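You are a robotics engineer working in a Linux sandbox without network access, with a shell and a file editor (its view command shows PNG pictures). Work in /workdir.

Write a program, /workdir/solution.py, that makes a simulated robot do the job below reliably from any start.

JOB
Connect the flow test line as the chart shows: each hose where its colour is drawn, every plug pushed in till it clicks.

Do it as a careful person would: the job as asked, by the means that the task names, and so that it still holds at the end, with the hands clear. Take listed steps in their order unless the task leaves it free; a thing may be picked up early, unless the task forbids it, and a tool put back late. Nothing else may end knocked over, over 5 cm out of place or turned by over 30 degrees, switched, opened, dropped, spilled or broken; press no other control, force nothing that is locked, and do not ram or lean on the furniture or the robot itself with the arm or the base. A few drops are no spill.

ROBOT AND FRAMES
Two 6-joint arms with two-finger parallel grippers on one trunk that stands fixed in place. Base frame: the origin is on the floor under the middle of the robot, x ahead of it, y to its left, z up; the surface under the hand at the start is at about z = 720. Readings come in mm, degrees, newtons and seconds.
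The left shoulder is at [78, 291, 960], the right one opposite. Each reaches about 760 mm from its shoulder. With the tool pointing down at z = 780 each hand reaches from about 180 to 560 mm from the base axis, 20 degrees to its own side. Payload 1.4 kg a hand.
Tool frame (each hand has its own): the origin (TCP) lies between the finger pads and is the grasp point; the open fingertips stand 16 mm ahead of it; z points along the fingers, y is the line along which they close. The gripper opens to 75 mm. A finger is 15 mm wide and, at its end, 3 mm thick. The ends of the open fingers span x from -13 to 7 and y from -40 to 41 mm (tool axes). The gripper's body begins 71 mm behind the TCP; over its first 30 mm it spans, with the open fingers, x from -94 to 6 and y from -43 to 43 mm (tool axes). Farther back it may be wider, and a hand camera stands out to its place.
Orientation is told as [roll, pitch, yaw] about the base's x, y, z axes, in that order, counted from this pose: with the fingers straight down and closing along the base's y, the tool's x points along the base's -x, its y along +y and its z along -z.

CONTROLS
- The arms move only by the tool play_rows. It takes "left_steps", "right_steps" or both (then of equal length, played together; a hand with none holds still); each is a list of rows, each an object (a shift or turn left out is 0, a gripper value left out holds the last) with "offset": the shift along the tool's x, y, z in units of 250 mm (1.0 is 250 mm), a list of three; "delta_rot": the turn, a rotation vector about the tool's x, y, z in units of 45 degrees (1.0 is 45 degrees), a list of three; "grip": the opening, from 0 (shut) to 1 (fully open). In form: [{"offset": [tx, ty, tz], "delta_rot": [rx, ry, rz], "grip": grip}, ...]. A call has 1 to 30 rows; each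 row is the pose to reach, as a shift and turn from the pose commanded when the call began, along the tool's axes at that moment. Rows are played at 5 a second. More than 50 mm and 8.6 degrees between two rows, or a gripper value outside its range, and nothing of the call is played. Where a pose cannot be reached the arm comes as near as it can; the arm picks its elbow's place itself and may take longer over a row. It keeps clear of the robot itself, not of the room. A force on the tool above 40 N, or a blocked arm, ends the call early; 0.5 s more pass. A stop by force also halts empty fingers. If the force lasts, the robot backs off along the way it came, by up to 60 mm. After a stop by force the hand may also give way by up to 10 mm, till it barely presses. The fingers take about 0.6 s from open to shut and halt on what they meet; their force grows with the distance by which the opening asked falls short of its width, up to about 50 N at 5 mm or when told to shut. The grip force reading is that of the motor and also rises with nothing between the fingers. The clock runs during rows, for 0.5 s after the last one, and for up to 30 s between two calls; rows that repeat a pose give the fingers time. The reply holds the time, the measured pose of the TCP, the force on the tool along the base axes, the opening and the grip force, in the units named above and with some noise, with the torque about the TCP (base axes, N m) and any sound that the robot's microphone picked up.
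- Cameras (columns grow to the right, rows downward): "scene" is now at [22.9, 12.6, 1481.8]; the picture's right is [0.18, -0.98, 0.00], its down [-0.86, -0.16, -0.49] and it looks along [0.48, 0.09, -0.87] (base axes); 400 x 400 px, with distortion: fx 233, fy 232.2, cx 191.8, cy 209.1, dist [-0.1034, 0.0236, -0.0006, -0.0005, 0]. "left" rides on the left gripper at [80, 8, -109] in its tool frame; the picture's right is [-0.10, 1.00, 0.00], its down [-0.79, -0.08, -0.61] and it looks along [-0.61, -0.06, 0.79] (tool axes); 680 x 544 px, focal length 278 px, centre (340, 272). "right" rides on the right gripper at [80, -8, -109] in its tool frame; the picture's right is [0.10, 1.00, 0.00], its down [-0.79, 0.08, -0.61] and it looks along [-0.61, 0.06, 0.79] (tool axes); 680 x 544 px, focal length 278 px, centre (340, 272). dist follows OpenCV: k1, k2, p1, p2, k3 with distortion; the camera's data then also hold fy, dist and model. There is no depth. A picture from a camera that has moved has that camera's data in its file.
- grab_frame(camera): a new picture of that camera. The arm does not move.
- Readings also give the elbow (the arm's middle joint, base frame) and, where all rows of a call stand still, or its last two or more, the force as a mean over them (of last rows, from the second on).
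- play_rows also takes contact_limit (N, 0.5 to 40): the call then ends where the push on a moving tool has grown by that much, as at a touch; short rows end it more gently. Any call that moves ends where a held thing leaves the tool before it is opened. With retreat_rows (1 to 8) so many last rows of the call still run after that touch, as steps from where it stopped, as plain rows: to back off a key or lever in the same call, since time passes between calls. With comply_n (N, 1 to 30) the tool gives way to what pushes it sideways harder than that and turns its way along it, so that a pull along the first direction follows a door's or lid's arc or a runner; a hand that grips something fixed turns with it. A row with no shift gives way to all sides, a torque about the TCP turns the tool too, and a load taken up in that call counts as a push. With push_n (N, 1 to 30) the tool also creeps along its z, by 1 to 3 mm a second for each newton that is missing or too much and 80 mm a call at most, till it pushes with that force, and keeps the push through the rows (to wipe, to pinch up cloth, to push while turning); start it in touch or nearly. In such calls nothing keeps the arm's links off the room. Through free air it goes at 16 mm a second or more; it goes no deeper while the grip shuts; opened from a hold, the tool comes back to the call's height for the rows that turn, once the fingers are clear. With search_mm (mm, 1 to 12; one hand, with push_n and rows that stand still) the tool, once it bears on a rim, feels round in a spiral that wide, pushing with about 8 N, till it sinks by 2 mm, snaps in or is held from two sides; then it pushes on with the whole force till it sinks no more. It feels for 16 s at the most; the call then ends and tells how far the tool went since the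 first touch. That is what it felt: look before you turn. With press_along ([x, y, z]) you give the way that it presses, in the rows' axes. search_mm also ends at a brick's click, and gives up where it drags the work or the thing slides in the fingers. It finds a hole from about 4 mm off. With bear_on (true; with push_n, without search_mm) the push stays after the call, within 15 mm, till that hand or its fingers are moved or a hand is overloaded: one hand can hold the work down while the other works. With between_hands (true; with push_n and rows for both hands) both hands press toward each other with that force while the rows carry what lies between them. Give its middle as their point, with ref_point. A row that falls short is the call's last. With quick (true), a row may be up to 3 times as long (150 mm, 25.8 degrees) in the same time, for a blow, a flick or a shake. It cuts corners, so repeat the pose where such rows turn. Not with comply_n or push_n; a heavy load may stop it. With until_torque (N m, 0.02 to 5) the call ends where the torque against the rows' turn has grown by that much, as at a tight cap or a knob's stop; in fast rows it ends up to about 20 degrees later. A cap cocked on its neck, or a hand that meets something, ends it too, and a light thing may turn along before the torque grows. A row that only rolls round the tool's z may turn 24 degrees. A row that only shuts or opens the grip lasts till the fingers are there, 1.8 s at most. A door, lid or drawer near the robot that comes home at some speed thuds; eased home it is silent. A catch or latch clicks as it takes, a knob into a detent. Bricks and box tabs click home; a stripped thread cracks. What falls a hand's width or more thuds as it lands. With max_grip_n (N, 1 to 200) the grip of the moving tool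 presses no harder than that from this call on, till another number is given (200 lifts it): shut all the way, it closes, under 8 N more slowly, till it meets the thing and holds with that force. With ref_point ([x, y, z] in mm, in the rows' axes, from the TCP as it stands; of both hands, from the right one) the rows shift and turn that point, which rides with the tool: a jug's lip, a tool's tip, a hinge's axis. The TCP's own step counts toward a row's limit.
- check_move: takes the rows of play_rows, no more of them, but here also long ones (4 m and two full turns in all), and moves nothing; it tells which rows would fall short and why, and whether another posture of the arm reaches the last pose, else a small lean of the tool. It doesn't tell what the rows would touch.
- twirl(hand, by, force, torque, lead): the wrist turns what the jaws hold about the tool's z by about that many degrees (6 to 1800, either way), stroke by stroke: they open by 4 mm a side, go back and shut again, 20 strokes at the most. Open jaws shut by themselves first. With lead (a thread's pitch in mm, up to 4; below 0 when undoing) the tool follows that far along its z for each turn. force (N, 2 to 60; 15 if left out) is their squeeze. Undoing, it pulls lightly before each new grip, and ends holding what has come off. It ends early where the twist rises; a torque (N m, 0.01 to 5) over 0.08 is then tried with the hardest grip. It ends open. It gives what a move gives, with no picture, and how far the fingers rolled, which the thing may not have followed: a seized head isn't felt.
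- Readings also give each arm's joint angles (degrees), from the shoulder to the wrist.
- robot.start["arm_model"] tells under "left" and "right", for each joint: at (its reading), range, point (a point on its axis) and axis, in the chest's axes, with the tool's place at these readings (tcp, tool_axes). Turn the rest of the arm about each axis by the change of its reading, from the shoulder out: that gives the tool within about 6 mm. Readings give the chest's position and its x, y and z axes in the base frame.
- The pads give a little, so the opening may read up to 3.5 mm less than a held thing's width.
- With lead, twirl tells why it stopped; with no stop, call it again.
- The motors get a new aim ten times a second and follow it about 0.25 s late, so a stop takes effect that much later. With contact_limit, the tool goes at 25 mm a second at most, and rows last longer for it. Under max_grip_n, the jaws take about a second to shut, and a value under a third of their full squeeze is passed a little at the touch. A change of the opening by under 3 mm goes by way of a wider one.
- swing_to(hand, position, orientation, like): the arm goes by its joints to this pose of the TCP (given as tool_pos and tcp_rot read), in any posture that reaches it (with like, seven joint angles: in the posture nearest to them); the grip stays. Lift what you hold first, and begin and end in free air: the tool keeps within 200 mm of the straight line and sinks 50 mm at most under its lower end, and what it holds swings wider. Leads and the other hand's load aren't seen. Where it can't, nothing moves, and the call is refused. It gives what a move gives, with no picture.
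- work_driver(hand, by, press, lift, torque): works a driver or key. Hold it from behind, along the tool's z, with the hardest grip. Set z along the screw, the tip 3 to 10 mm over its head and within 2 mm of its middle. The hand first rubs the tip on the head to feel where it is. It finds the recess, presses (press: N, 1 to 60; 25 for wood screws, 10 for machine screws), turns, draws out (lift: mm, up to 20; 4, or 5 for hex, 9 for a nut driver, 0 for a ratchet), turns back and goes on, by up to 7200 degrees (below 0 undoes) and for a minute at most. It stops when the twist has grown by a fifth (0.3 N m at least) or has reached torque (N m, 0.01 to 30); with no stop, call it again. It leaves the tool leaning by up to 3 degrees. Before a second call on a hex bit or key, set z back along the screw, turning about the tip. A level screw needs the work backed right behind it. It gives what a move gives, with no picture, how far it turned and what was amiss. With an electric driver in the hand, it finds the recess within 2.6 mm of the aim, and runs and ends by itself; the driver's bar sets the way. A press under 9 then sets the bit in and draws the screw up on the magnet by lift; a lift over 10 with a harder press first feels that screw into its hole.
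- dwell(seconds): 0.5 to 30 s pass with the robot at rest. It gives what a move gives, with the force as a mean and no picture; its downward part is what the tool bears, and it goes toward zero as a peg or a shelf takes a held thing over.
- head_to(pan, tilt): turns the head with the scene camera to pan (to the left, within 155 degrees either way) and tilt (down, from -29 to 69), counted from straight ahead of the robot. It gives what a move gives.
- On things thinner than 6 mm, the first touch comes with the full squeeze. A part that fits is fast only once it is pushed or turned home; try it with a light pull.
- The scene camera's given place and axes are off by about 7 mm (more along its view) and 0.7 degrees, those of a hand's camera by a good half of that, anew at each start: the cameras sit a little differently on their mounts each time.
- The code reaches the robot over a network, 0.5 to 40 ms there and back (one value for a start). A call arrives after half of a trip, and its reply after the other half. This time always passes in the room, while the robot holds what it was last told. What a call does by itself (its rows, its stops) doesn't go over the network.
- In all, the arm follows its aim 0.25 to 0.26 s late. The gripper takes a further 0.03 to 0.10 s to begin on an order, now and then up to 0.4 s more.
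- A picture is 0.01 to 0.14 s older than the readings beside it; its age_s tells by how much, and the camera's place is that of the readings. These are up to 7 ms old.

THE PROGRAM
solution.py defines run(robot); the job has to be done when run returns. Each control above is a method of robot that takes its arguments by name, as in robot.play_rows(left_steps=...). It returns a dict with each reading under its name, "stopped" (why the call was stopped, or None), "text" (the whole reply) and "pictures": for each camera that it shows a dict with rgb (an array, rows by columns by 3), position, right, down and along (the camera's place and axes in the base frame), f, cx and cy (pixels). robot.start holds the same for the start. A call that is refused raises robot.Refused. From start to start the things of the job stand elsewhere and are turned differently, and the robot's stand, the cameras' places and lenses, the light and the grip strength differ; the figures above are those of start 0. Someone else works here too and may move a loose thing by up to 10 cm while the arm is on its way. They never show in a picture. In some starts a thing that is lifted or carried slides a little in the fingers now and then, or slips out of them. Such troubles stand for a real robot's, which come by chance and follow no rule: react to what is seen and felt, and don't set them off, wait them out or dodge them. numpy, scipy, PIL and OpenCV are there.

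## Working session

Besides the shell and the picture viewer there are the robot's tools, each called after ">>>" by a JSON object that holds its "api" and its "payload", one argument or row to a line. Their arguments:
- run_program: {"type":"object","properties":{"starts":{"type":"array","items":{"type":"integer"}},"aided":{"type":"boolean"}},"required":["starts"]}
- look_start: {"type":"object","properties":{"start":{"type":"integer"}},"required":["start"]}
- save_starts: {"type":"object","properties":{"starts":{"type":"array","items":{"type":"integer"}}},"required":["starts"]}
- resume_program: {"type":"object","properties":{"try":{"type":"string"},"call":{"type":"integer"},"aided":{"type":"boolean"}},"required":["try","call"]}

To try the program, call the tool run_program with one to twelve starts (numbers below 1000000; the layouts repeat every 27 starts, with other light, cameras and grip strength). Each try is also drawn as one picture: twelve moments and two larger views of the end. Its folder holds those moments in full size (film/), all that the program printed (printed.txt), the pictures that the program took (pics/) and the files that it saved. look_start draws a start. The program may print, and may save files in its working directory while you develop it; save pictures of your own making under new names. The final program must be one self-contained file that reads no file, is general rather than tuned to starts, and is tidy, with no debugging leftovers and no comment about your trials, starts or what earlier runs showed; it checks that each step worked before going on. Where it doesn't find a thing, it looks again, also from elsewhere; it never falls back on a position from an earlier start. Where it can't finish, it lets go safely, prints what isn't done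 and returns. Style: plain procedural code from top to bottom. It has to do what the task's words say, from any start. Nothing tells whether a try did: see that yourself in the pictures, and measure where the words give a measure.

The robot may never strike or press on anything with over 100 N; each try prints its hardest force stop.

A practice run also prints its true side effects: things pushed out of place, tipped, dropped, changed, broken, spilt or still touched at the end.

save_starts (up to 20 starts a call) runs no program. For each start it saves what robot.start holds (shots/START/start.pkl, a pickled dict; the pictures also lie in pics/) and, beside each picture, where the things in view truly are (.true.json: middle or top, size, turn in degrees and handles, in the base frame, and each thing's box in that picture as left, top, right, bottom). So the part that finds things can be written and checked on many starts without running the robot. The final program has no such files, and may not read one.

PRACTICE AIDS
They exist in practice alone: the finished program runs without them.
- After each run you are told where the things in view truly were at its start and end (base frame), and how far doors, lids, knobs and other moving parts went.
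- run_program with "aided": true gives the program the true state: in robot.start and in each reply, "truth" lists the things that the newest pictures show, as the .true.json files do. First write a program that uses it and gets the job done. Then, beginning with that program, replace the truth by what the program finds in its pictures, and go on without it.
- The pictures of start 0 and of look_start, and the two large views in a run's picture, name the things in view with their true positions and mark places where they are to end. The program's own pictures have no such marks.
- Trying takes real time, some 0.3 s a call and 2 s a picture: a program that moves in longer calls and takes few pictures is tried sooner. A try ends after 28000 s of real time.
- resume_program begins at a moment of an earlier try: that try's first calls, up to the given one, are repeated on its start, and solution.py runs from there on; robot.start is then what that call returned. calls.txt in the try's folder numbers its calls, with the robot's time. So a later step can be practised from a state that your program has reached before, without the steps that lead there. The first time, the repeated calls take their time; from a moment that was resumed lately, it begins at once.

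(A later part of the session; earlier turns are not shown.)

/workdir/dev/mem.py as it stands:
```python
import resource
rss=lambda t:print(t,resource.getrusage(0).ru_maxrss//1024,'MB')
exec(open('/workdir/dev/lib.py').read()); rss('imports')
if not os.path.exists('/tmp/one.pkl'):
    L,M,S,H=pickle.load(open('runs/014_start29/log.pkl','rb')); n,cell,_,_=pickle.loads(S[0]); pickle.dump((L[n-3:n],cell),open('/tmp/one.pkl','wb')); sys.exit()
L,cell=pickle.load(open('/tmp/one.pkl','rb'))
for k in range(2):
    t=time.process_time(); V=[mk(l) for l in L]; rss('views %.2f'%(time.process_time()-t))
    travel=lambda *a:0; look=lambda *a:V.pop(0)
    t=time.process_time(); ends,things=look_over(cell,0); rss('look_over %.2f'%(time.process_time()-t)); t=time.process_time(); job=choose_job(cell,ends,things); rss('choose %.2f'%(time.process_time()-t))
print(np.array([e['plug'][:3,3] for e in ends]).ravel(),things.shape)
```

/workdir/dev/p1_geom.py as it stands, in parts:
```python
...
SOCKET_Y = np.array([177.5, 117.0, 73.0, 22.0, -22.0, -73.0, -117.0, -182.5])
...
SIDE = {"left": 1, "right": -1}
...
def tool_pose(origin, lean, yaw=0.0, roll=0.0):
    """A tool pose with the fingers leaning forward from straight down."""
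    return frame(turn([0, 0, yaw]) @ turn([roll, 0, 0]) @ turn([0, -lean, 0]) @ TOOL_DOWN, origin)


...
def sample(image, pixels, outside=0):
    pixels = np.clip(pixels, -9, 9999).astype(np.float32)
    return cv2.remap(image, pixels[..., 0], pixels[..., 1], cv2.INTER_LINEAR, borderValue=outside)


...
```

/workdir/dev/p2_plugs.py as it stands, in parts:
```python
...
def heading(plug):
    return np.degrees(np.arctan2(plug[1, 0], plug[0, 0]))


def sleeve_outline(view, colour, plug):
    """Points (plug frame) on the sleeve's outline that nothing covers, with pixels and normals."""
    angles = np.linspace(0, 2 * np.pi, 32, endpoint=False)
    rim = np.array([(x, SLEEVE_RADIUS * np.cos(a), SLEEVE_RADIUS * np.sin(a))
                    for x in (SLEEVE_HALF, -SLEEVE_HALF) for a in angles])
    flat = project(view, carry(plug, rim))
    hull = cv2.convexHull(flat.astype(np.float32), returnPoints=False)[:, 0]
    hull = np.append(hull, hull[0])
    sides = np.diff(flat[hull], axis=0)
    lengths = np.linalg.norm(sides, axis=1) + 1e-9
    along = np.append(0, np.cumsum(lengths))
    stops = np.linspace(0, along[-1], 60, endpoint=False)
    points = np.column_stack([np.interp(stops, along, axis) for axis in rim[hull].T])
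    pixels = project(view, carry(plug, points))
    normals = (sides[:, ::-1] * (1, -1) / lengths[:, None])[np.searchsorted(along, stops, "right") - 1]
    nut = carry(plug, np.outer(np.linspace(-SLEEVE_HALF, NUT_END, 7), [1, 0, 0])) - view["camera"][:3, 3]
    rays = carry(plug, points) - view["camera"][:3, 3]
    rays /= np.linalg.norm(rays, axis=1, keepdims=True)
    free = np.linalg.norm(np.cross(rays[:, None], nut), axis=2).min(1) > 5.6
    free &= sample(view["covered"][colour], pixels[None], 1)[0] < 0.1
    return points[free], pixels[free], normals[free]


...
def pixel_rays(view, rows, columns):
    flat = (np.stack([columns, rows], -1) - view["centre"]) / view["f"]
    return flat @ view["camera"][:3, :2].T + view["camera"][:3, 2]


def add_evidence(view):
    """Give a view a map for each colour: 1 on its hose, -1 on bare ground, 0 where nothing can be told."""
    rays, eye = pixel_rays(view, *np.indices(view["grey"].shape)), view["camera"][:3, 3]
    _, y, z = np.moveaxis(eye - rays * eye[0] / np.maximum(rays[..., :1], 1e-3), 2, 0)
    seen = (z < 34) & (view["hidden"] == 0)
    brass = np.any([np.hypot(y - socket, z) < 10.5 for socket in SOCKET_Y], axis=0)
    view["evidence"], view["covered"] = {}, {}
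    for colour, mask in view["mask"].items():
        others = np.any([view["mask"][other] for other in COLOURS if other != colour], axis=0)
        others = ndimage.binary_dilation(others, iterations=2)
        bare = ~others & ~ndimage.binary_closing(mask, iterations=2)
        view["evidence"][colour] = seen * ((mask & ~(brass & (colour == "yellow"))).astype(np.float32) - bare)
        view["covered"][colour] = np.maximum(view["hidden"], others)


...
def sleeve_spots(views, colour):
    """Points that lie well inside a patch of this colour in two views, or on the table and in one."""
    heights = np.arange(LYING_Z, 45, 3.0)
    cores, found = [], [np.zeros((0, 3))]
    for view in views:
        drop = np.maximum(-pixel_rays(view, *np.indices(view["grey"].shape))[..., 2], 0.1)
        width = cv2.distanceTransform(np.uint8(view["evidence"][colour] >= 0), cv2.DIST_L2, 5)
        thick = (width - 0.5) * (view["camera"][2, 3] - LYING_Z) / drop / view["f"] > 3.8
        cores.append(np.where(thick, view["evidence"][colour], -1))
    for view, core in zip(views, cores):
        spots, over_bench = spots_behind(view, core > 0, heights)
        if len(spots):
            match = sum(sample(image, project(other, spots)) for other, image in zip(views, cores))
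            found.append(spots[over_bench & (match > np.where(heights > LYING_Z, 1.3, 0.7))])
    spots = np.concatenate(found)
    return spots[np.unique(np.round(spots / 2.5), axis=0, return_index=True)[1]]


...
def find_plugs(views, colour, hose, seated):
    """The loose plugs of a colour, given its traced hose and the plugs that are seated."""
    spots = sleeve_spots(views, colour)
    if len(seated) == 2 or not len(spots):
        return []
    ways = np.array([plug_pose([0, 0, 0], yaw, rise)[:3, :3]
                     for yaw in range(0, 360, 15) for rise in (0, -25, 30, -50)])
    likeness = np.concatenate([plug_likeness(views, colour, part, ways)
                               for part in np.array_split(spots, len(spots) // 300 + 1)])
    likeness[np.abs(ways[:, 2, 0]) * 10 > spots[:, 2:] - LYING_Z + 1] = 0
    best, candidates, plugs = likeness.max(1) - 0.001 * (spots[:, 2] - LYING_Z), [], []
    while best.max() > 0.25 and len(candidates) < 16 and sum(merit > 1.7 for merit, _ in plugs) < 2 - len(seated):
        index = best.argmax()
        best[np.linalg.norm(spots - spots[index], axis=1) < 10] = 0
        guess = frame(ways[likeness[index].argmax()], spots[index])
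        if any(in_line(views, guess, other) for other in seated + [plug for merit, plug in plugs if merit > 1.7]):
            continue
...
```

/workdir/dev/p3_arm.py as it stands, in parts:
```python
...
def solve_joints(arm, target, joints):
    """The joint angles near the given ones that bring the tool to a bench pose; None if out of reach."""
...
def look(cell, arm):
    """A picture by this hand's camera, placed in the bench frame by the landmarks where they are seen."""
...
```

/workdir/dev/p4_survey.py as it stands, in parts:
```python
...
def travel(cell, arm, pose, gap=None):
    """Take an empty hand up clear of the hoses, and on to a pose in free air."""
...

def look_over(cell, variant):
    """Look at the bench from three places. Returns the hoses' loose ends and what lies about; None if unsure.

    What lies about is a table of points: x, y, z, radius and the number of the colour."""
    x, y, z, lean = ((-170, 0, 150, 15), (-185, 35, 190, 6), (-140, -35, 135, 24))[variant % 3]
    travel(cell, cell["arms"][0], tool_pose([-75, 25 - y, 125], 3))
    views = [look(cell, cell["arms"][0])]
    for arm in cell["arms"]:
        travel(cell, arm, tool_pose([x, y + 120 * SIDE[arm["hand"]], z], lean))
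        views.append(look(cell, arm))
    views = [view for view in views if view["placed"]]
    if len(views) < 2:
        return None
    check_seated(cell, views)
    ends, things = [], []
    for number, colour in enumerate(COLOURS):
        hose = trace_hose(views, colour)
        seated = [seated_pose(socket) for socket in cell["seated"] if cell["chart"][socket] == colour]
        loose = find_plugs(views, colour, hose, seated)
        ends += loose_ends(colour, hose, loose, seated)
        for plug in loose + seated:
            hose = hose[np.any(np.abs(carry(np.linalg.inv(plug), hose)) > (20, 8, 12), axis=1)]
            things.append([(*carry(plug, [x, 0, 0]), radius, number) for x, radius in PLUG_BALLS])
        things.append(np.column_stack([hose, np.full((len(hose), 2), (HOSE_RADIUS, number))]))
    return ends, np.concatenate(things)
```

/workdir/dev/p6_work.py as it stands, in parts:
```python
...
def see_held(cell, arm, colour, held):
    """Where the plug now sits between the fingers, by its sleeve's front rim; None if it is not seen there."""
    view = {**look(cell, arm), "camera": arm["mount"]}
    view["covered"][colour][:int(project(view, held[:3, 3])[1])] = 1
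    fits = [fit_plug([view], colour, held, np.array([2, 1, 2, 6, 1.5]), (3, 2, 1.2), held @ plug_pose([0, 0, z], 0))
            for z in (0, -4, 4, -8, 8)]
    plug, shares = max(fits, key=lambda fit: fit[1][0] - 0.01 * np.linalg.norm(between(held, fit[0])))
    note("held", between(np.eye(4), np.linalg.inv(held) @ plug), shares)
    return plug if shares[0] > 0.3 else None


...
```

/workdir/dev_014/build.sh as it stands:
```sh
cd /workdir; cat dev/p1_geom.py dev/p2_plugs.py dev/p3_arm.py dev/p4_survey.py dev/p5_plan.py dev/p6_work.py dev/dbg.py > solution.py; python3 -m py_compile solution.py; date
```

```bash
cd /workdir/dev; python3 - <<'E'
def sub(f,a,b):
    s=open(f).read(); assert s.count(a)==1,(f,a,s.count(a))
    open(f,'w').write(s.replace(a,b))
sub('p4_survey.py','''    travel(cell, cell["arms"][0], tool_pose([-75, 25 - y, 125], 3))
    views = [look(cell, cell["arms"][0])]
''','''    views = [look_down(cell, cell["arms"][0], -y / 2)]
''')
sub('p4_survey.py','''def look_over(cell, variant):''','''def look_down(cell, arm, y):
    """A picture from as steeply over the foot of the instruments as this arm can reach."""
    for lean in (3, 10, 17, 24, 31):
        pose = tool_pose([-75, y + 30 * SIDE[arm["hand"]], 125], lean)
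        if solve_joints(arm, pose, arm["joints"]) is not None:
            break
    travel(cell, arm, pose)
    return look(cell, arm)


def look_over(cell, variant):''')
sub('p2_plugs.py','len(spots) // 300 + 1','len(spots) // 40 + 1')
sub('p2_plugs.py','''    rays, eye = pixel_rays(view, *np.indices(view["grey"].shape)), view["camera"][:3, 3]
''','''    rays, eye = pixel_rays(view, *np.indices(view["grey"].shape, np.int16)), np.float32(view["camera"][:3, 3])
''')
sub('p2_plugs.py','''np.indices(view["grey"].shape))[..., 2], 0.1)''','''np.indices(view["grey"].shape, np.int16))[..., 2], 0.1)''')
sub('p2_plugs.py','''    flat = (np.stack([columns, rows], -1) - view["centre"]) / view["f"]
    return flat @ view["camera"][:3, :2].T + view["camera"][:3, 2]
''','''    flat = (np.stack([columns, rows], -1) - np.float32(view["centre"])) / np.float32(view["f"])
    axes = np.float32(view["camera"][:3, :3])
    return flat @ axes[:, :2].T + axes[:, 2]
''')
sub('p2_plugs.py','view["covered"][colour] = np.maximum(view["hidden"], others)','view["covered"][colour] = np.uint8(others | (view["hidden"] > 0)) * 255')
sub('p2_plugs.py','sample(view["covered"][colour], pixels[None], 1)[0] < 0.1','sample(view["covered"][colour], pixels[None], 255)[0] < 26')
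sub('p6_work.py','held[:3, 3])[1])] = 1\n','held[:3, 3])[1])] = 255\n')
E
cd ..; python3 dev/mem.py; bash dev/build.sh
```

```text
imports 80 MB
views 0.41 181 MB
look_over 0.95 184 MB
choose 0.84 184 MB
views 0.43 190 MB
look_over 1.31 190 MB
choose 1.27 190 MB
[ -76.9   17.2  -32.1  -87.5   -7.6  -30.4  -99.  -152.2  -32.  -107.5 -207.6  -31.9  -78.4  -36.5  -32.2  -83.5  -92.3  -32.3  -87.2  162.2  -32.4  -76.4  107.1  -32.4] (3180, 5)
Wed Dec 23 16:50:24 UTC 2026
```

>>> {"api": "run_program", "payload": {
  "starts": [45,31337,53,42],
  "aided": true
}}

```text
start 45: the program ran to its end; ended at 725 s after 529 calls; force stops 2, the hardest at 40 N; side effects: none; picture: runs/017_start45/film.png
truly, at the start (base frame, mm): red hose middle [268.0, 149.0, 724.0]; red hose plug middle [372.0, 152.0, 727.0], turned -104.0 degrees; red hose plug middle [359.0, 98.0, 727.0], turned -104.0 degrees; yellow hose middle [234.0, -107.0, 724.0]; yellow hose plug middle [331.0, -69.0, 727.0], turned -84.0 degrees; yellow hose plug middle [337.0, -124.0, 727.0], turned -84.0 degrees; blue hose middle [318.0, 239.0, 724.0]; blue hose plug middle [419.0, 263.0, 727.0], turned -92.0 degrees; blue hose plug middle [417.0, 207.0, 727.0], turned -92.0 degrees; green hose middle [312.0, 11.0, 724.0]; green hose plug middle [417.0, 18.0, 727.0], turned -102.0 degrees; green hose plug middle [405.0, -37.0, 727.0], turned -102.0 degrees; valve knob middle [295.0, 365.0, 730.0], turned -90.0 degrees; rotameter head middle [385.0, 390.0, 737.0], turned -90.0 degrees; guard sleeve middle [495.0, 380.0, 785.0], turned -90.0 degrees; poppet middle [475.0, -285.0, 731.0], turned -90.0 degrees
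truly, at the end (base frame, mm): red hose middle [357.0, 175.0, 746.0]; red hose plug middle [452.0, 254.0, 760.0], turned -87.0 degrees; red hose plug middle [451.0, 100.0, 759.0], turned -93.0 degrees; yellow hose middle [356.0, 125.0, 744.0]; yellow hose plug middle [452.0, 194.0, 760.0], turned -90.0 degrees; yellow hose plug middle [452.0, 55.0, 760.0], turned -91.0 degrees; blue hose middle [372.0, 79.0, 744.0]; blue hose plug middle [451.0, 5.0, 760.0], turned -94.0 degrees; blue hose plug middle [451.0, 149.0, 759.0], turned -88.0 degrees; green hose middle [352.0, -72.0, 740.0]; green hose plug middle [449.0, -40.0, 759.0], turned -92.0 degrees; green hose plug middle [451.0, -105.0, 759.0], turned -91.0 degrees; rotameter head middle [385.0, 390.0, 737.0], turned -90.0 degrees; valve knob middle [295.0, 365.0, 730.0], turned -90.0 degrees; guard sleeve middle [495.0, 380.0, 785.0], turned -90.0 degrees; seal hood middle [295.0, 520.0, 730.0], turned -90.0 degrees
g6~ <force>~~! g6~~~! g6 <force> gD g7 b2 b5 r0 r3 y4 yD! yD! yD yD y1

start 31337: the program ran to its end; ended at 394 s after 300 calls; force stops 0; side effects: none; picture: runs/017_start31337/film.png
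truly, at the start (base frame, mm): red hose middle [344.0, 40.0, 724.0]; red hose plug middle [447.0, 49.0, 727.0], turned -97.0 degrees; red hose plug middle [440.0, 20.0, 727.0], turned -87.0 degrees; yellow hose middle [355.0, -153.0, 724.0]; yellow hose plug middle [460.0, -149.0, 727.0], turned -103.0 degrees; yellow hose plug middle [446.0, -204.0, 727.0], turned -103.0 degrees; blue hose middle [318.0, 127.0, 724.0]; blue hose plug middle [420.0, 149.0, 727.0], turned -94.0 degrees; blue hose plug middle [416.0, 93.0, 727.0], turned -94.0 degrees; green hose middle [360.0, -54.0, 724.0]; green hose plug middle [460.0, -55.0, 727.0], turned -108.0 degrees; green hose plug middle [455.0, -105.0, 727.0], turned -105.0 degrees; valve knob middle [345.0, 265.0, 730.0], turned -90.0 degrees; rotameter head middle [435.0, 290.0, 737.0], turned -90.0 degrees; guard sleeve middle [545.0, 280.0, 785.0], turned -90.0 degrees; seal hood middle [345.0, 420.0, 730.0], turned -90.0 degrees
truly, at the end (base frame, mm): red hose middle [407.0, 72.0, 744.0]; red hose plug middle [501.0, 154.0, 759.0], turned -88.0 degrees; red hose plug middle [502.0, -1.0, 759.0], turned -91.0 degrees; yellow hose middle [423.0, 20.0, 745.0]; yellow hose plug middle [502.0, -45.0, 760.0], turned -91.0 degrees; yellow hose plug middle [502.0, 93.0, 760.0], turned -88.0 degrees; blue hose middle [414.0, -11.0, 758.0]; blue hose plug middle [502.0, -96.0, 760.0], turned -92.0 degrees; blue hose plug middle [502.0, 50.0, 760.0], turned -90.0 degrees; green hose middle [411.0, -179.0, 745.0]; green hose plug middle [502.0, -205.0, 760.0], turned -90.0 degrees; green hose plug middle [502.0, -140.0, 760.0], turned -89.0 degrees; seal hood middle [345.0, 420.0, 730.0], turned -90.0 degrees; valve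 knob middle [345.0, 265.0, 730.0], turned -90.0 degrees; rotameter head middle [435.0, 290.0, 737.0], turned -90.0 degrees; rotameter foot middle [460.0, 496.0, 745.0], turned -90.0 degrees
r0 r3 y4 y1 g6 gD g7 b2 b5

start 53: the program ran to its end; ended at 584 s after 437 calls; force stops 0; side effects: none; picture: runs/017_start53/film.png
truly, at the start (base frame, mm): red hose middle [301.0, 150.0, 724.0]; red hose plug middle [405.0, 143.0, 727.0], turned -109.0 degrees; red hose plug middle [387.0, 91.0, 727.0], turned -109.0 degrees; yellow hose middle [247.0, -39.0, 724.0]; yellow hose plug middle [347.0, -71.0, 727.0], turned -123.0 degrees; yellow hose plug middle [316.0, -118.0, 727.0], turned -123.0 degrees; blue hose middle [321.0, 250.0, 724.0]; blue hose plug middle [425.0, 264.0, 727.0], turned -98.0 degrees; blue hose plug middle [417.0, 209.0, 727.0], turned -98.0 degrees; green hose middle [301.0, 52.0, 724.0]; green hose plug middle [405.0, 39.0, 727.0], turned -112.0 degrees; green hose plug middle [384.0, -12.0, 727.0], turned -112.0 degrees; valve knob middle [295.0, 365.0, 730.0], turned -90.0 degrees; rotameter head middle [385.0, 390.0, 737.0], turned -90.0 degrees; guard sleeve middle [495.0, 380.0, 785.0], turned -90.0 degrees; seal hood middle [295.0, 520.0, 730.0], turned -90.0 degrees
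truly, at the end (base frame, mm): red hose middle [359.0, 172.0, 742.0]; red hose plug middle [452.0, 254.0, 760.0], turned -88.0 degrees; red hose plug middle [451.0, 99.0, 759.0], turned -91.0 degrees; yellow hose middle [355.0, 125.0, 743.0]; yellow hose plug middle [451.0, 194.0, 759.0], turned -90.0 degrees; yellow hose plug middle [452.0, 55.0, 760.0], turned -91.0 degrees; blue hose middle [368.0, 75.0, 745.0]; blue hose plug middle [451.0, 4.0, 759.0], turned -91.0 degrees; blue hose plug middle [451.0, 148.0, 760.0], turned -86.0 degrees; green hose middle [360.0, -77.0, 743.0]; green hose plug middle [452.0, -105.0, 760.0], turned -91.0 degrees; green hose plug middle [451.0, -40.0, 759.0], turned -89.0 degrees; valve knob middle [295.0, 365.0, 730.0], turned -90.0 degrees; rotameter head middle [385.0, 390.0, 737.0], turned -90.0 degrees; seal hood middle [295.0, 520.0, 730.0], turned -90.0 degrees; guard sleeve middle [495.0, 380.0, 785.0], turned -90.0 degrees
g6 g7 b2 b5 r3 rD r0 y4! y4! yL y4 yD! yD! yD yD y1! y1

start 42: the program ran to its end; ended at 530 s after 383 calls; force stops 0; side effects: none; picture: runs/017_start42/film.png
truly, at the start (base frame, mm): red hose middle [303.0, 141.0, 724.0]; red hose plug middle [397.0, 187.0, 727.0], turned -80.0 degrees; red hose plug middle [406.0, 132.0, 727.0], turned -80.0 degrees; yellow hose middle [289.0, -22.0, 724.0]; yellow hose plug middle [392.0, -4.0, 727.0], turned -95.0 degrees; yellow hose plug middle [387.0, -59.0, 727.0], turned -95.0 degrees; blue hose middle [350.0, 253.0, 724.0]; blue hose plug middle [436.0, 313.0, 727.0], turned -70.0 degrees; blue hose plug middle [454.0, 261.0, 727.0], turned -70.0 degrees; green hose middle [372.0, 65.0, 724.0]; green hose plug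 middle [474.0, 89.0, 727.0], turned -92.0 degrees; green hose plug middle [471.0, 33.0, 727.0], turned -92.0 degrees; valve knob middle [345.0, 415.0, 730.0], turned -90.0 degrees; rotameter head middle [435.0, 440.0, 737.0], turned -90.0 degrees; guard sleeve middle [545.0, 430.0, 785.0], turned -90.0 degrees; seal hood middle [345.0, 570.0, 730.0], turned -90.0 degrees
truly, at the end (base frame, mm): red hose middle [424.0, 233.0, 751.0]; red hose plug middle [502.0, 149.0, 760.0], turned -91.0 degrees; red hose plug middle [502.0, 305.0, 760.0], turned -89.0 degrees; yellow hose middle [425.0, 182.0, 744.0]; yellow hose plug middle [502.0, 105.0, 760.0], turned -91.0 degrees; yellow hose plug middle [502.0, 243.0, 760.0], turned -89.0 degrees; blue hose middle [423.0, 130.0, 742.0]; blue hose plug middle [501.0, 55.0, 759.0], turned -93.0 degrees; blue hose plug middle [502.0, 199.0, 759.0], turned -88.0 degrees; green hose middle [410.0, -23.0, 748.0]; green hose plug middle [501.0, -55.0, 760.0], turned -92.0 degrees; green hose plug middle [502.0, 10.0, 760.0], turned -89.0 degrees; valve knob middle [345.0, 415.0, 730.0], turned -90.0 degrees; rotameter head middle [435.0, 440.0, 737.0], turned -90.0 degrees; seal hood middle [345.0, 570.0, 730.0], turned -90.0 degrees; guard sleeve middle [545.0, 430.0, 785.0], turned -90.0 degrees
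g6 g7 b2 b5 r3 rD r0 y4 yL yD! yD yL yD y1
```

```bash
cd /workdir; grep -v " pic " runs/017_start45/notes.txt | sed -n 1,140p | cut -c1-190
```

```text
   32 SCENE 0 call 22 seated () r(-105,21,-32;-13,0) r(-92,75,-32;-13,-1) y(-133,-145,-32;5,-1) y(-127,-201,-32;4,-1) g(-47,-59,-32;-11,0) g(-59,-113,-32;-12,0) b(-46,130,-32;-1,-1) b(-44,18
   38 JOB R connect green (-59,-113,-32;-12)->6 lean 42 cost 0.1/0.3 gap 28 entry 0,0 h 53
   40 hover [0.96] [ 1.5 -0.1 -0.2  0.1  0.3  1.1]
   42 down [ 0.5  0.   0.7  0.1 -0.1  0.1]
   44 down [ 0.4  0.  -0.3 -0.1  0.1 -0.2]
   45 gap 13.4
   49 held [-1.   3.   0.8  0.  -1.9  1.3] [0.5]
   49    vs truth [1.7 0.6 0.3] 0.84
   53   line -6 [-6.4 -0.7 -0.5]
   54   in 0 [-0.5  0.6  0.2]
   54   in 3 [ 2.6  0.2 -0. ]
   55   in 6 [ 2.8  0.  -0.1]
   57   push 13 [ 5.9 -0.5  1.3]
   59   push 25 [7.6 0.  0.9]
   63   push 29 [9.8 0.1 0.9]
   67   push 32 [10.5 -0.8  0.8]
   71 !! play_rows stopped in row 15 (right hand): the arm was blocked (hand on something outside); the commanded pose is now the measured one
   72   pull False 9.3 [ 9.3 -0.2  0.6]
   75 held [-1.   3.   0.8 -0.  -1.9  1.3] [0.5]
   75    vs truth [ 1.2  0.9 -0.1] 0.75
   79   line -6 [-6.9 -0.1 -0.2]
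   80   in 0 [1.  0.4 0.3]
   81   in 3 [2.8 0.2 0. ]
   82   in 6 [ 3.4 -0.1 -0.1]
   83   push 13 [ 6.5 -1.   1. ]
   86   push 25 [ 7.9 -0.4  0.5]
   90   push 29 [9.6 0.1 0.8]
   94   push 32 [10.1 -0.3  0.7]
   97 !! play_rows stopped in row 13 (right hand): the force on the tool passed its limit at 40 N (the readings are from after the stop); the commanded pose is now the measured one
   98   pull False 8.12 [ 8.1 -0.2  0.5]
  101 held [-0.7  3.2  0.9 -0.  -1.   1.1] [0.55]
  101    vs truth [1.3 0.7 0.3] -0.01
  106   line -6 [-6.3 -1.2 -1.4]
  106   line -4.5 [-5.3 -0.2 -1.3]
  107   line -3 [-4.4  0.  -1.1]
  108   line -2 [-1.5  1.6  1. ]
  108   line -1 [0.  0.5 0.8]
  109   in 0 [-0.4 -0.4  0.4]
  110   in 3 [ 2.1  0.7 -0.1]
  111   in 6 [ 3.9 -0.1 -0.2]
  112   in 9 [ 5.4 -0.2 -0.2]
  114   push 13 [ 7.6 -1.1  1.1]
  116   push 25 [ 8.3 -0.5  0.6]
  119   push 29 [10.7 -0.4  0.9]
  124   push 32 [11.5 -0.9  0.7]
  127 !! play_rows stopped in row 14 (right hand): the arm was blocked (hand on something outside); the commanded pose is now the measured one
  128   pull False 9.54 [ 9.5 -0.6  0.6]
  138 RESULT False
  144 SCENE 1 call 99 seated () r(-92,75,-33;-14,0) r(-105,21,-32;-13,0) y(-133,-145,-32;5,-1) y(-127,-201,-32;3,-3) g(-69,-61,-32;-3,-1) g(-85,-121,-32;-5,-1) b(-47,130,-32;-1,-1) b(-44,185
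  151 JOB R connect green (-85,-121,-32;-5)->6 lean 42 cost 0.0/0.3 gap 28 entry 0,0 h 65
  153 hover [0.96] [ 2.   0.2 -0.6  0.2  1.6  1.3]
  156 down [-1.2 -1.2 -0.4 -0.3 -0.  -0.1]
  157 down [-0.3 -0.1  0.   0.2  0.1 -0.1]
  158 gap 13.4
  162 held [-0.6  3.   1.1 -0.  -1.7  1. ] [0.55]
  162    vs truth [ 1.3  0.7 -0.1] -1.14
  166   line -6 [-5.1  0.2  0.4]
  167   in 0 [0.4 0.6 0.2]
  168   in 3 [ 3.  -0.3 -0.5]
  169   in 6 [ 3.8 -0.5 -0.6]
  170   in 9 [ 4.7 -0.4 -0.6]
  171   push 13 [ 6.5 -1.5  0.7]
  174   push 25 [ 7.7 -0.7  0.4]
  177   push 29 [ 8.4 -1.   0.1]
  182   push 32 [ 9.3 -1.8  0.1]
  185 !! play_rows stopped in row 14 (right hand): the arm was blocked (hand on something outside); the commanded pose is now the measured one
  186   pull False 6.51 [ 6.5 -0.6  0.2]
  190 held [-0.8  2.8  1.1 -0.  -2.1  1. ] [0.5]
  190    vs truth [ 0.7  0.5 -0.2] -0.92
  193   line -6 [-6.2  0.7  0. ]
  194   in 0 [-0.2  0.5  0.3]
  195   in 3 [ 2.1 -0.7 -0.6]
  196   in 6 [ 3.1 -0.5 -0.5]
  198   push 13 [ 6.5 -1.1  1. ]
  200   push 25 [ 7.2 -0.6  0.7]
  204   push 29 [ 7.9 -1.1  0.7]
  208   push 32 [ 8.4 -1.5  0.9]
  211 !! play_rows stopped in row 13 (right hand): the arm was blocked (hand on something outside); the commanded pose is now the measured one
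  212   pull False 5.07 [ 5.1 -0.9  0.4]
  215 held [-1.   2.8  0.9 -0.  -2.5  1.2] [0.45]
  215    vs truth [0.8 0.5 0.4] 0.13
  219   line -6 [-5.4  0.2 -0.4]
  220   in 0 [-0.4 -0.2 -0.6]
  221   in 3 [2.3 0.  0. ]
  222   in 6 [ 3.3 -0.6 -0.1]
  223   push 13 [ 5.8 -1.3  1.2]
  226   push 25 [ 6.5 -0.9  0.9]
  229   push 29 [ 7.6 -1.5  0.7]
  234   push 32 [ 8.2 -2.1  0.7]
  237 !! play_rows stopped in row 13 (right hand): the arm was blocked (hand on something outside); the commanded pose is now the measured one
  238   pull False 4.52 [ 4.5 -0.7  0.6]
  248 RESULT False
  254 SCENE 2 call 172 seated () r(-105,21,-32;-13,0) r(-92,75,-32;-13,0) y(-133,-145,-32;5,0) y(-127,-201,-32;4,-1) g(-85,-122,-32;-5,0) g(-69,-54,-32;0,0) b(-47,130,-32;0,-1) b(-45,185,-32
  257 JOB R connect green (-69,-54,-32;0)->6 lean 42 cost 0.0/0.6 gap 28 entry 0,0 h 47
  259 hover [0.9] [ 1.9  0.1 -0.5 -0.   1.5  0.7]
  261 down [ 0.   0.4  0.3  0.1  0.1 -0.1]
  262 down [-0.4 -0.1 -0.4 -0.1 -0.   0.1]
  263 gap 13.3
  268 held [-0.9  2.9  0.7 -0.  -1.1  1.1] [0.5]
  268    vs truth [0.6 1.2 0.7] -0.7
  271   line -6 [-6.5 -0.5 -0.4]
  272   in 0 [-1.   0.2  0.4]
  273   in 3 [1.9 0.1 0.1]
  274   in 6 [ 2.8 -0.2 -0.1]
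  276   push 13 [ 5.6 -1.1  1.3]
  278   push 25 [ 6.4 -0.5  0.9]
  280 !! play_rows stopped in row 8 (right hand): the force on the tool passed its limit at 40 N (the readings are from after the stop); the commanded pose is now the measured one
  281   push 29 [ 9.4 -0.4  0.6]
  285   push 32 [10.8 -0.8  1.2]
  288 !! play_rows heard: snap; stopped in row 14 (right hand): the arm was blocked (hand on something outside); the commanded pose is now the measured one
  290   pull True 9.48 [7.6 1.3 0.2]
  294 RESULT True
  300 SCENE 3 call 206 seated (6,) r(-105,21,-32;-13,0) r(-92,75,-32;-13,0) y(-132,-153,-32;1,0) y(-127,-201,-32;3,-1) g(-35,-144,-31;0,0) b(-46,130,-32;0,-1) b(-44,185,-32;-1,-1)
  304 JOB R draw green (-97,-144,-35;-1)->(-142,-129;-9) lean 15 cost 4.6/-1.7 gap 28 entry 0,0 h 50
  308 down [ 2.   2.   0.5  0.5 -0.4 -0. ]
  310 down [-2.1 -2.1 -2.9 -0.5  0.4 -0.1]
  311 gap 3.7
  315 RESULT True
  321 SCENE 4 call 223 seated (6,) r(-92,75,-32;-13,0) r(-105,21,-33;-13,0) y(-127,-201,-32;3,-1) y(-132,-165,-32;-5,0) g(-47,-185,-32;-21,-1) b(-47,130,-32;-1,0) b(-44,185,-32;0,-1)
  325 JOB R connect green (-47,-185,-32;-21)->7 lean 42 cost 0.2/-8.0 gap 28 entry 0,0 h 50
  328 hover [0.98] [ 0.1 -0.2  0.5  0.3  0.8  0.9]
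  330 down [ 2.6  2.8  2.3  0.7 -0.7  0. ]
  331 down [-0.2  0.1 -0.   0.  -0.1  0. ]
  332 gap 13.4
  336 held [-1.1  2.8  0.3 -0.  -1.2  1.2] [0.5]
  336    vs truth [-0.3  0.3  0.5] -1.87
  340   line -6 [-7.6  0.2 -1.2]
  341   line -4.5 [-5.5 -0.6 -1. ]
  342   line -3 [-3.  -0.3 -0.1]
  342   in 0 [0.2 0.3 0.3]
  343   in 3 [ 2.   0.3 -0.3]
  344   in 6 [ 2.8 -0.1 -0.5]
  346   push 13 [ 4.9 -0.5  1.2]
  348   push 25 [5.4 0.3 0.5]
  352 !! play_rows heard: snap
  352   push 29 [11.3 -0.   1. ]
  353   pull True 11.34 [ 9.5  0.9 -0.5]
  356 RESULT True
  362 SCENE 5 call 256 seated (6, 7) r(-105,21,-32;-13,0) r(-92,75,-32;-13,0) y(-133,-167,-31;-7,-6) y(-127,-201,-32;10,6) b(-45,185,-32;-1,-1) b(-47,130,-32;-2,0)
  367 JOB L connect blue (-47,130,-32;-2)->2 lean 42 cost 0.0/-0.0 gap 28 entry 0,0 h 52
```

```bash
cd /workdir; cat > dev/snap.py <<'E'
import sys,glob,re
for d in [d for a in sys.argv[1:] for d in sorted(glob.glob('/workdir/runs/%s*'%a))]:
    R={}
    for l in open(d+'/notes.txt'):
        m=re.search(r'JOB (\w) (connect|press).*->(\d) lean (\d+)',l)
        if m: hand,s=m[1]+('' if m[4]=='42' else "'"),int(m[3])
        if ' held ' in l: f=0; snap=None
        m=re.search(r'push (\d+) ',l)
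        if m: f=int(m[1])
        if 'snap' in l: snap=f
        m=re.search(r'pull (\w+) ([-\d.]+)',l)
        if m: R.setdefault(s,[]).append('%s%s/%.0f'%(hand,snap if snap is not None else 'x%d'%f,float(m[2])))
    print('%-16s'%d[14:],' '.join('%-9s'%','.join(R.get(s,'-')) for s in range(8)))
E
python3 dev/snap.py 013 014 015 017; grep -n "push_n\|search_mm" dev/e*.py | cut -c1-220 | head; ls runs/00[4-9]*/printed.txt | while read f; do echo == $f; tail -25 $f | cut -c1-200; done | tail -70
```

```text
013_start0       L24/12    Lx24/9,L24/11 Lx24/8,L28/11 L24/10    L24/11    L24/11    R24/12    R'24/13  
013_start19      Lx24/8,L24/12 L24/10    L'24/11   L24/11    R24/12    L'24/10   R24/8     R24/9    
013_start20      L24/13    R24/12    L24/11    R24/11    R24/12    R'24/6    R24/10    Rx24/9,R24/11
013_start7       L24/10    L24/12    L24/14    R24/12    R24/11    R24/10    R24/9     R24/12   
014_start29      L25/11    L25/10    L25/12    R25/12    R25/12    R25/11    R25/12    R25/10   
014_start33      L25/12    L25/13    L25/14    L25/10    R25/11    L'25/2    R25/11    R25/11   
014_start38      L25/11    L25/11    L25/10    L25/10    R25/12    L25/8     R25/10    R25/9    
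014_start44      L25/12    L25/13    L25/10    L25/13    R25/13    R'25/6    R25/14    R'25/11  
014_start48      L25/12    L25/13    L25/12    R25/13    R25/14    R25/8     R25/12    R'25/11  
014_start50      L25/12    R25/13    L25/12    R25/11    R25/11    R25/11    R25/10    R25/9    
014_start51      L25/12    L25/13    L25/12    L25/12    L25/12    L25/7     R25/11    R25/11   
014_start52      L25/11    L25/11    L'x29/2,L'25/10 L25/11    R25/13    L25/9     R25/13    R25/12   
015_start30      L25/11    R25/14    L25/11    L25/11    R25/12    R'25/9    R25/10    R25/11   
015_start32      L25/12    L25/13    L25/13    L25/12    L25/12    L25/9     R25/12    R25/10   
015_start35      L32/10    L29/10    L25/12    L25/11    L25/11    L25/10    R25/10    R25/11   
015_start36      L25/11    L25/13    L25/13    L25/12    L25/12    L'25/8    R25/12    R'25/10  
015_start37      L29/10    L25/12    L25/12    L25/11    L25/12    L25/10    R'25/7    R25/9    
015_start39      L25/12    R25/12    L25/11    L25/12    R25/11    R'25/10   R25/11    R25/11   
015_start40      L25/10    L25/11    L25/12    L25/12    R25/12    L25/10    R25/12    R25/11   
015_start41      L25/12    L25/10    L25/12    L25/11    R25/12    R25/12    R25/10    R25/11   
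017_start31337   L25/12    L25/13    L25/12    L25/13    R25/12    R25/7     R25/10    R25/11   
017_start42      L25/14    L25/12    L25/11    L25/12    L25/13    L25/9     L25/9     R'25/8   
017_start45      L25/6     L25/13    L25/11    L25/14    R25/12    L25/9     Rx32/9,Rx32/8,Rx32/10,Rx32/7,Rx32/5,Rx32/5,R32/9 R25/11   
017_start53      L25/13    L25/13    L25/8     L25/12    L25/14    L'25/9    R25/11    R'25/9   
dev/e5.py:61:                take_readings(arm,robot.play_rows(left_steps=[{'grip':0}]*10,push_n=f,press_along=along)); st('push_n %d'%f)
dev/e5.py:63:            take_readings(arm,robot.play_rows(left_steps=[{'grip':0}]*5,push_n=18,press_along=along,search_mm=3)); st('search')
dev/e5.py:71:            play(cell,arm,[pressing(arm,q,pt,np.array([f,0,0.])) for f in range(8,20,2)],push_n=15,press_along=(arm['aim'][:3,:3].T@[1,0,0]).tolist()); st('ramp+push')
left_elbow: [223.9, 233.8, 1171.9]
right_tool_pos: [300.2, -401.1, 987.8]
right_tcp_rot: [0.2, -24.1, -10.1]
right_force: [-0.4, -0.1, -0.6]
right_wrist_torque: [-0.01, -0.03, 0.0]
right_finger_gap: 75.0
right_gripper_force: 0.1
right_joint angles: [-24.5, -14.9, 0.0, 116.3, 55.2, 84.0, -13.2]
right_elbow: [16.0, -280.2, 1215.0]
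left joints allow a turn about the tool's z of: [130.0, -100.0]
chest position: [0.3, 0.1, 960.0]
chest axes: [[1.0, 0.0, -0.0001], [0.0, 1.0, 0.0], [0.0001, 0.0, 1.0]]
head pan, tilt: [10.4, 60.5]
stops so far: 5
stopped in row 7 (left hand): the arm was blocked; the commanded pose is now the measured one
home placed (37, 37, 0.14) surprise [ 0.32  0.55 -0.77  0.02  0.08  0.11]
open placed (38, 37, 0.15) surprise [ 0.06 -0.18  0.45 -0.03 -0.07 -0.08]
back placed (59, 59, 0.06) surprise [-0.09 -0.76  0.36 -0.11 -0.12 -0.06]
== runs/008_start0/printed.txt
   !! play_rows ['stopped in row 21 (left hand): the arm was blocked; the commanded pose is now the measured one'] ["left joints allow a turn about the tool's z of", 'stops so far', 'stopped in row 21
ramp 93.8 [ -7.93 -10.63  -5.77] [-2.37 -2.03] [-4.6, 0.4, 1.9] [0.05, 0.1, -0.01]
servo placed (22, 22, 0.09) surprise [-1.26 -1.3  -1.35  0.19  0.42 -0.32]
  held [-6.2   0.2  -4.15  0.    0.46  0.11] [0.92] [-4.94  3.2 ] mid [-33.27 166.14  -4.68] []
reset 94.7 [ -9.37 -14.82  -7.17] [-3.2  -2.42] [-2.1, 0.2, -1.6] [0.0, -0.19, 0.0]
open 95.8 [ -9.43 -14.18  -7.33] [-3.   -2.43] [-0.8, -0.3, 0.0] [-0.07, -0.04, -0.01]
===== d
over placed (52, 52, 0.09) surprise [ 2.03  0.45  0.84 -0.22 -0.91 -0.03]
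hover placed (20, 18, 0.08) surprise [1.67 1.53 0.04 0.7  0.13 0.58]
[ 2.21 -9.32  0.14 -0.67 -0.19 -1.48] [np.float64(0.6808510638297872)]
at grasp [-7.21  2.32 -3.99  0.43  1.47  0.42] [-2.3, 0.9, 1.9]
gap 13.9 50.3
servo placed (37, 37, 0.06) surprise [-1.4   0.28 -0.56 -0.4   0.28 -0.35]
  held [-1.44 -0.4  -4.1   0.   -3.75  0.32] [0.77] [-0.08  2.78] mid [-43.12  24.12  -6.16] [(array([-56. ,  23.5,  -4. ]), 95)]
  go -5 [ 1.79 -2.91  1.46 -0.57 -0.36 -0.16]
servo placed (39, 38, 0.06) surprise [ 0.16 -0.09  0.07 -0.04  0.01 -0.04]
  held [-2.16 -0.4  -4.67  0.   -7.93  0.8 ] [0.75] [0.57 3.82] mid [-30.49  24.99  -1.97] [(array([-43. ,  24.5,   2. ]), 92)]
  go 2 [ 1.26 -2.52  1.52 -0.32 -0.23  0.18]
begin 112.6 [ 0.67  2.52 -1.65] [-0.18 -0.23] [-7.5, 3.0, 2.5] [-0.04, -0.09, 0.06]
ramp 114.0 [13.9   0.2   6.05] [0.67 2.73] [0.4, -2.8, -3.0] [-0.08, -0.05, -0.05]
ramp+push 115.7 [17.14  1.04  7.06] [1.26 2.05] [-30.7, 6.2, 0.0] [-0.24, -0.98, 0.07]
servo placed (39, 38, 0.07) surprise [-5.92  0.52 -2.37  0.36  0.95 -0.49]
  held [-2.64 -0.32 -4.53 -0.   -8.1   0.5 ] [0.71] [0.46 1.27] mid [-12.5   23.16   3.94] [(array([-24. ,  22.5,   8. ]), 90)]
reset 116.7 [5.23 2.96 1.41] [ 0.46 -0.11] [2.6, -1.3, -0.9] [-0.01, 0.0, -0.06]
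open 118.0 [ 5.78 -0.83  2.04] [-0.    0.06] [-3.0, 0.3, 0.0] [0.06, -0.06, -0.05]
== runs/009_start0/printed.txt
[ 1.69  0.66 -0.56 -0.23  1.9   0.12] [np.float64(0.8936170212765957)]
at grasp [-16.35   3.81   0.87   0.7    3.81   0.06] [-2.7, -0.2, 2.9]
gap 13.6
True
servo placed (32, 32, 0.11) surprise [ 0.58  2.14 -1.54  0.4  -0.17 -0.13]
  held [-1.53 -0.96 -2.93  0.   -0.51  0.41] [0.76] [0.53 3.19] mid [-26.06 -72.36   0.37] [(array([-43. , -71.5,   3. ]), 91)]
  go -9 286.1 [-0.48 -1.2   3.83] [0.3  2.36] [-4.0, 3.8, -1.4]
  go -5 287.0 [ 4.65 -3.24  5.96] [0.38 2.53] [-4.2, 2.9, 1.7]
  go -2.5 288.1 [ 7.68 -3.76  5.78] [0.65 2.53] [-7.1, 5.4, 2.4]
  go -1 289.3 [ 9.08 -2.31  6.91] [0.21 2.48] [-1.3, 1.0, -1.9]
4 N 290.7 [18.44 -3.29 13.59] [0.9  4.87] [-3.6, -1.9, 0.7]
8 N 291.6 [21.1  -1.12 14.21] [1.09 5.76] [-12.8, 2.4, 3.2]
14 N 293.4 [20.78 -0.83 14.06] [0.82 6.25] [-8.5, -0.6, 2.1]
18 N 295.7 [20.91 -0.81 14.48] [0.53 7.1 ] [-7.3, 0.4, 2.2]
22 N 298.4 [20.61 -0.9  14.31] [0.14 8.09] [-13.8, 4.5, 2.3]
26 N 301.6 [20.9  -0.85 14.54] [-0.34  9.41] [-15.6, 6.4, 4.1]
   !! play_rows ['stopped in row 10 (left hand): the arm was blocked (hand on something outside); the commanded pose is now the measured one'] ["left joints allow a turn about the tool's z of", 'stops
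30 N 304.1 [11.77  5.84  6.82] [-1.48  7.29] [-6.0, 5.3, 1.3]
servo placed (30, 30, 0.1) surprise [-1.53 -0.71 -0.94  0.17  0.16 -0.29]
  held [-7.36 -0.2  -2.47  0.   -5.27 -2.11] [0.79] [-4.68 11.7 ] mid [-18.43 -66.36   2.76] [(array([-28. , -67.5,   6. ]), 95)]
pull 305.6 [4.63 0.36 2.18] [-2.58  7.  ] [0.9, -0.8, 2.1]
relax 306.5 [15.73 -4.93 14.06] [-1.28 10.74] [0.5, -1.4, 1.2]
open 307.6 [15.51 -5.43 13.87] [-1.4  10.65] [-0.1, 0.2, -0.3]
over placed (41, 41, 0.08) surprise [ 1.17 -0.38  0.66 -0.37 -0.51  0.38]
over placed (45, 45, 0.09) surprise [-0.26  0.62  0.61  0.    0.25 -0.22]
```

```bash
cd /workdir; cat > dev/t30.py <<'E'
exec(open('/workdir/dev/lib.py').read()); import re
for d in [d for a in sys.argv[1:] for d in sorted(glob.glob('runs/%s*'%a))]:
    L,M,S,H=pickle.load(open(d+'/log.pkl','rb'))
    g=[t for t in sum([l[5] for l in L],[]) if t['name']=='guard sleeve'][0]['centre']; o=np.array([g[0]-31,g[1]-302.5,760])
    lines=open(d+'/notes.txt').read().split('\n'); out=[]
    for i,c,held,r in H:
        if r is None or L[i+1][0]!='enter_socket': continue
        l=L[i+1]; Q=l[1]['camera']@np.linalg.inv(l[2])@r
        t=min([t for t in l[5] if 'hose plug' in t['name']],key=lambda t:np.linalg.norm(t['centre']-o-Q[:3,3]),default=None)
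        if t is None or np.linalg.norm(t['centre']-o-Q[:3,3])>10: continue
        k=[n for n,s in enumerate(lines) if ' pic %d '%(i+1) in s][0]; hand=lines[k].split()[4][0]; f=0
        for s in lines[k+1:]:
            m=re.search(r'push (\d+) (.*)',s)
            if m: f=m[1]
            if 'snap' in s or 'pull' in s or ' pic ' in s: break
        yaw=[v for k,v in t.items() if 'turn' in k or 'yaw' in k][0]%180-90
        out.append('%s%d:%s%s y%+.1f z%+.1f w%+.0f t%+.0f'%(hand,np.argmin(abs(SOCKET_Y-Q[1,3])),f,'' if 'snap' in s else 'X',*(t['centre']-o-Q[:3,3])[1:],yaw-heading(Q),t['tilt']-90-np.degrees(np.arcsin(Q[2,0]))))
    print(d[5:],' | '.join(out))
E
python3 dev/t30.py 017 015_start35 015_start37 015_start36 015_start40; grep -v " pic " runs/015_start35/notes.txt | grep -B12 -A3 "push 32" | cut -c1-150 | head -40; sed -n 40,75p dev/e6.py | cut -c1-260
```

```text
017_start31337 l0:25 y-0.0 z-0.2 w-0 t+3 | l3:25 y-1.2 z+0.4 w+0 t+1 | r4:25 y-1.3 z+0.7 w-0 t-0 | l1:25 y-0.1 z+0.8 w+0 t+0 | r6:25 y-0.9 z-0.1 w+0 t-1 | r7:25 y-0.9 z-0.4 w+1 t-0 | l2:25 y-0.7 z-0.4 w-0 t+1 | r5:25 y-1.1 z-1.9 w+2 t+5
017_start42 l6:25 y-0.4 z-0.6 w+0 t-1 | r7:25 y-1.2 z-1.0 w-0 t+2 | l2:25 y-0.3 z-0.7 w+1 t+1 | l5:25 y-1.5 z-1.1 w-0 t+2 | l3:25 y-0.4 z-0.2 w-0 t-1 | l0:25 y+0.1 z-0.2 w+0 t-1 | l4:25 y-0.4 z+0.3 w+0 t+0 | l1:25 y-1.1 z-0.1 w-1 t+0
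017_start45 r6:32X y-0.5 z-0.4 w-1 t+0 | r6:32X y-0.9 z+0.5 w-0 t-1 | r6:32X y-1.1 z-0.2 w+0 t+0 | r6:32X y-1.1 z+0.0 w-0 t+1 | r6:32X y-0.6 z-0.4 w+0 t+0 | r6:32X y-0.9 z+0.4 w-0 t+0 | r6:32 y-0.1 z-0.5 w+0 t+0 | r7:25 y-1.0 z-0.7 w-1 t+2 | l2:25 y-1.1 z-0.4 w+1 t+0 | l5:25 y-1.3 z-0.6 w-0 t+1 | l0:25 y-0.9 z-1.1 w+1 t-3 | l3:25 y-0.5 z+0.8 w-0 t-2 | r4:25 y-1.0 z+0.3 w-1 t-2 | l1:25 y-0.3 z+0.2 w-0 t-1
017_start53 r6:25 y-0.6 z-0.5 w-0 t+2 | r7:25 y-1.4 z-1.1 w-0 t+2 | l2:25 y-1.3 z-0.3 w+1 t+1 | l5:25 y-1.2 z-1.3 w-0 t+3 | l3:25 y-0.4 z+0.7 w+0 t-1 | l0:25 y-0.5 z-0.5 w+0 t+1 | l4:25 y-0.5 z+0.4 w-0 t+1 | l1:25 y-0.8 z-0.5 w-0 t+2
015_start35 l3:25 y-0.8 z-0.6 w+1 t+1 | l0:32 y-0.5 z-0.5 w+0 t+1 | r6:25 y-0.3 z-0.9 w+0 t+1 | r7:25 y-1.3 z-0.0 w+0 t-1 | l2:25 y-0.5 z-0.2 w-1 t+1 | l5:25 y-1.0 z-0.3 w+1 t+1 | l4:25 y-0.4 z+0.1 w+1 t-1 | l1:29 y-0.3 z-0.5 w-1 t+0
015_start37 l0:29 y-0.5 z-0.5 w+0 t+0 | l3:25 y-0.4 z-0.4 w+0 t+0 | r7:25 y-0.7 z-0.3 w-0 t-2 | r6:25 y-0.9 z-0.3 w-0 t+2 | l2:25 y-0.6 z+0.2 w+1 t+1 | l5:25 y-0.7 z-0.7 w+0 t+0 | l4:25 y-1.3 z-0.1 w+0 t+0 | l1:25 y-0.1 z-0.2 w-0 t+1
015_start36 l0:25 y-0.3 z-0.1 w+0 t-0 | l3:25 y-0.5 z+0.4 w+0 t-1 | l4:25 y-0.6 z-0.1 w+1 t-0 | l1:25 y-0.5 z+0.2 w-0 t+1 | r6:25 y-1.1 z-0.1 w-0 t+1 | r7:25 y-1.1 z-1.1 w+1 t+0 | l2:25 y-0.6 z+0.7 w+0 t-1 | l5:25 y-0.5 z-1.4 w+0 t+3
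015_start40 l3:25 y-0.7 z-0.4 w+1 t+1 | l0:25 y-0.3 z-0.1 w+0 t+1 | r4:25 y-0.9 z+0.1 w-0 t-0 | l1:25 y-0.6 z+0.1 w+0 t+1 | r6:25 y-0.4 z-0.1 w+0 t+0 | r7:25 y-0.6 z-0.6 w+0 t+0 | l2:25 y-0.1 z-0.5 w+0 t+1 | l5:25 y-0.7 z-1.1 w-0 t+1
   82 gap 13.4
   86 held [-0.  -0.1 -0.2  0.   0.  -0.1] [0.7]
   86    vs truth [-0.2 -0.2  0.2] -1.15
   90   line -6 [-5.4 -0.7  0.7]
   90   in 0 [ 0.5 -0.7 -0.4]
   91   in 3 [ 2.1  0.  -0.2]
   92   in 6 [ 3.   0.  -0.1]
   94   push 13 [ 5.2 -0.3  1. ]
   96   push 25 [ 4.8 -0.3  0.6]
   98 !! play_rows stopped in row 11 (left hand): the arm was blocked; the commanded pose is now the measured one
   99   push 29 [ 6.2 -0.4  1.9]
  102 !! play_rows stopped in row 12 (left hand): the arm was blocked; the commanded pose is now the measured one
  103   push 32 [ 9.  -0.8  4.1]
  106 !! play_rows heard: snap; stopped in row 12 (left hand): the arm was blocked; the commanded pose is now the measured one
  107   pull True 10.03 [ 9.  -1.2  4.1]
  110 RESULT True
--
  341 held [-0.4 -0.4 -0.6  0.   0.8 -0.2] [0.7]
  341    vs truth [-0.6  0.2  0.2] -1.07
  345   line -6 [-4.2 -0.7  1.5]
  346   line -4.5 [-5.5  0.4 -1. ]
  346   line -3 [-2.7  0.3  0.4]
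  347   in 0 [-0.9 -0.3 -0.3]
  348   in 3 [ 1.3 -0.2 -0.2]
  349   in 6 [ 3.  -0.4 -0.1]
  350   push 13 [ 4.6 -0.7  1. ]
  353   push 25 [ 4.1 -0.8  0.7]
  357   push 29 [ 9.4 -1.1  3.8]
  359 !! play_rows heard: snap; stopped in row 12 (left hand): the arm was blocked; the commanded pose is now the measured one
  360   push 32 [ 9.7 -1.5  3.8]
  361   pull True 9.67 [ 8.3 -1.2  3.2]
  364 RESULT True
        F=arm['hand']+'_force'; T={}
        for y in ((110,-90) if h==0 else (-110,90)):
            print(move(cell,arm,[tool_pose([-190,y,130],15)],200)); lk(cell,arm,'over'); T.update({tuple(t['centre']):t for t in robot.truth})
        t=[t for t in T.values() if t['name']==colour+' hose plug' and t['centre'][2]<750]; t=max(t,key=lambda t:side*t['centre'][1]); P=tp(t)
        if not move(cell,arm,[up(grasp_pose(P),100),up(grasp_pose(P),40)],150,28): print('no reach'); continue
        v=lk(cell,arm,'hover'); P2,sh=fit_plug([v],colour,P,np.array([9,9,.5,2,20.])); print(between(P,P2),sh); P=P2
        move(cell,arm,[grasp_pose(P)],50); print('at grasp',between(true_pose(arm),grasp_pose(P)),robot.last[F])
        set_gap(cell,arm,0); print('gap',arm['gap'])
        H0=np.linalg.inv(grasp_pose(np.eye(4))); H=H0
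        tgt=lambda x: plug_pose([x-PIN_END,SOCKET_Y[socket],0],0)@np.linalg.inv(H)
        print(move(cell,arm,[up(true_pose(arm),130),up(tgt(-70),100),up(tgt(-35),10),tgt(-15)],120))
        def chk():
            v=lk(cell,arm,'servo')
            vv=dict(v,camera=arm['mount']); H2,sh=fit_plug([vv],colour,H0,np.array([3,1,3,5,2.]),first=H)
            Q=true_pose(arm)@H2; tt=[(tp(t)[:3,3],t['tilt']) for t in robot.truth if t['name']==colour+' hose plug' and abs(t['centre'][1]-O[1]-SOCKET_Y[socket])<10]
            print('  held',between(np.eye(4),np.linalg.inv(H0)@H2),np.array(sh),np.array(heading(Q)),'mid',Q[:3,3],tt); return H2
        def st(tag): print(tag,robot.last['clock'],carry(true_pose(arm)@H,[PIN_END,0,0])-[0,SOCKET_Y[socket],0],np.array(heading(true_pose(arm)@H)),robot.last[F])
        H=chk()
        for x in (-9,-5,-2.5,-1):
            move(cell,arm,[tgt(x)],20); st('  go %s'%x)
        q=arm['motors']; pt=np.array([0,SOCKET_Y[socket],0])
        pr=lambda fs: play(cell,arm,[pressing(arm,q,pt,np.array([f,0,0.])) for f in fs])
        pr([1,2,3,4]); st('4 N'); q=arm['motors']; pr([6,8]); st('8 N')
        for top in (14,18,22,26,30):
            q=arm['motors']; pr(list(np.arange(top,8,-3)[::-1])+[top]+list(np.arange(top,8,-4))+[6]); st('%d N'%top)
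            if cell['clicked'] or 'hear' in robot.last['text']: break
        chk()
        q=arm['motors']; pr([2,-2,-5,-5]); st('pull'); q=arm['motors']; pr([0,0]); st('relax'); set_gap(cell,arm,26); st('open')
        move(cell,arm,[up(true_pose(arm),30,-10),up(true_pose(arm),100,-60)],100)
    for y in (110,-90): move(cell,arm,[tool_pose([-190,y,130],15)],200); lk(cell,arm,'over')
```

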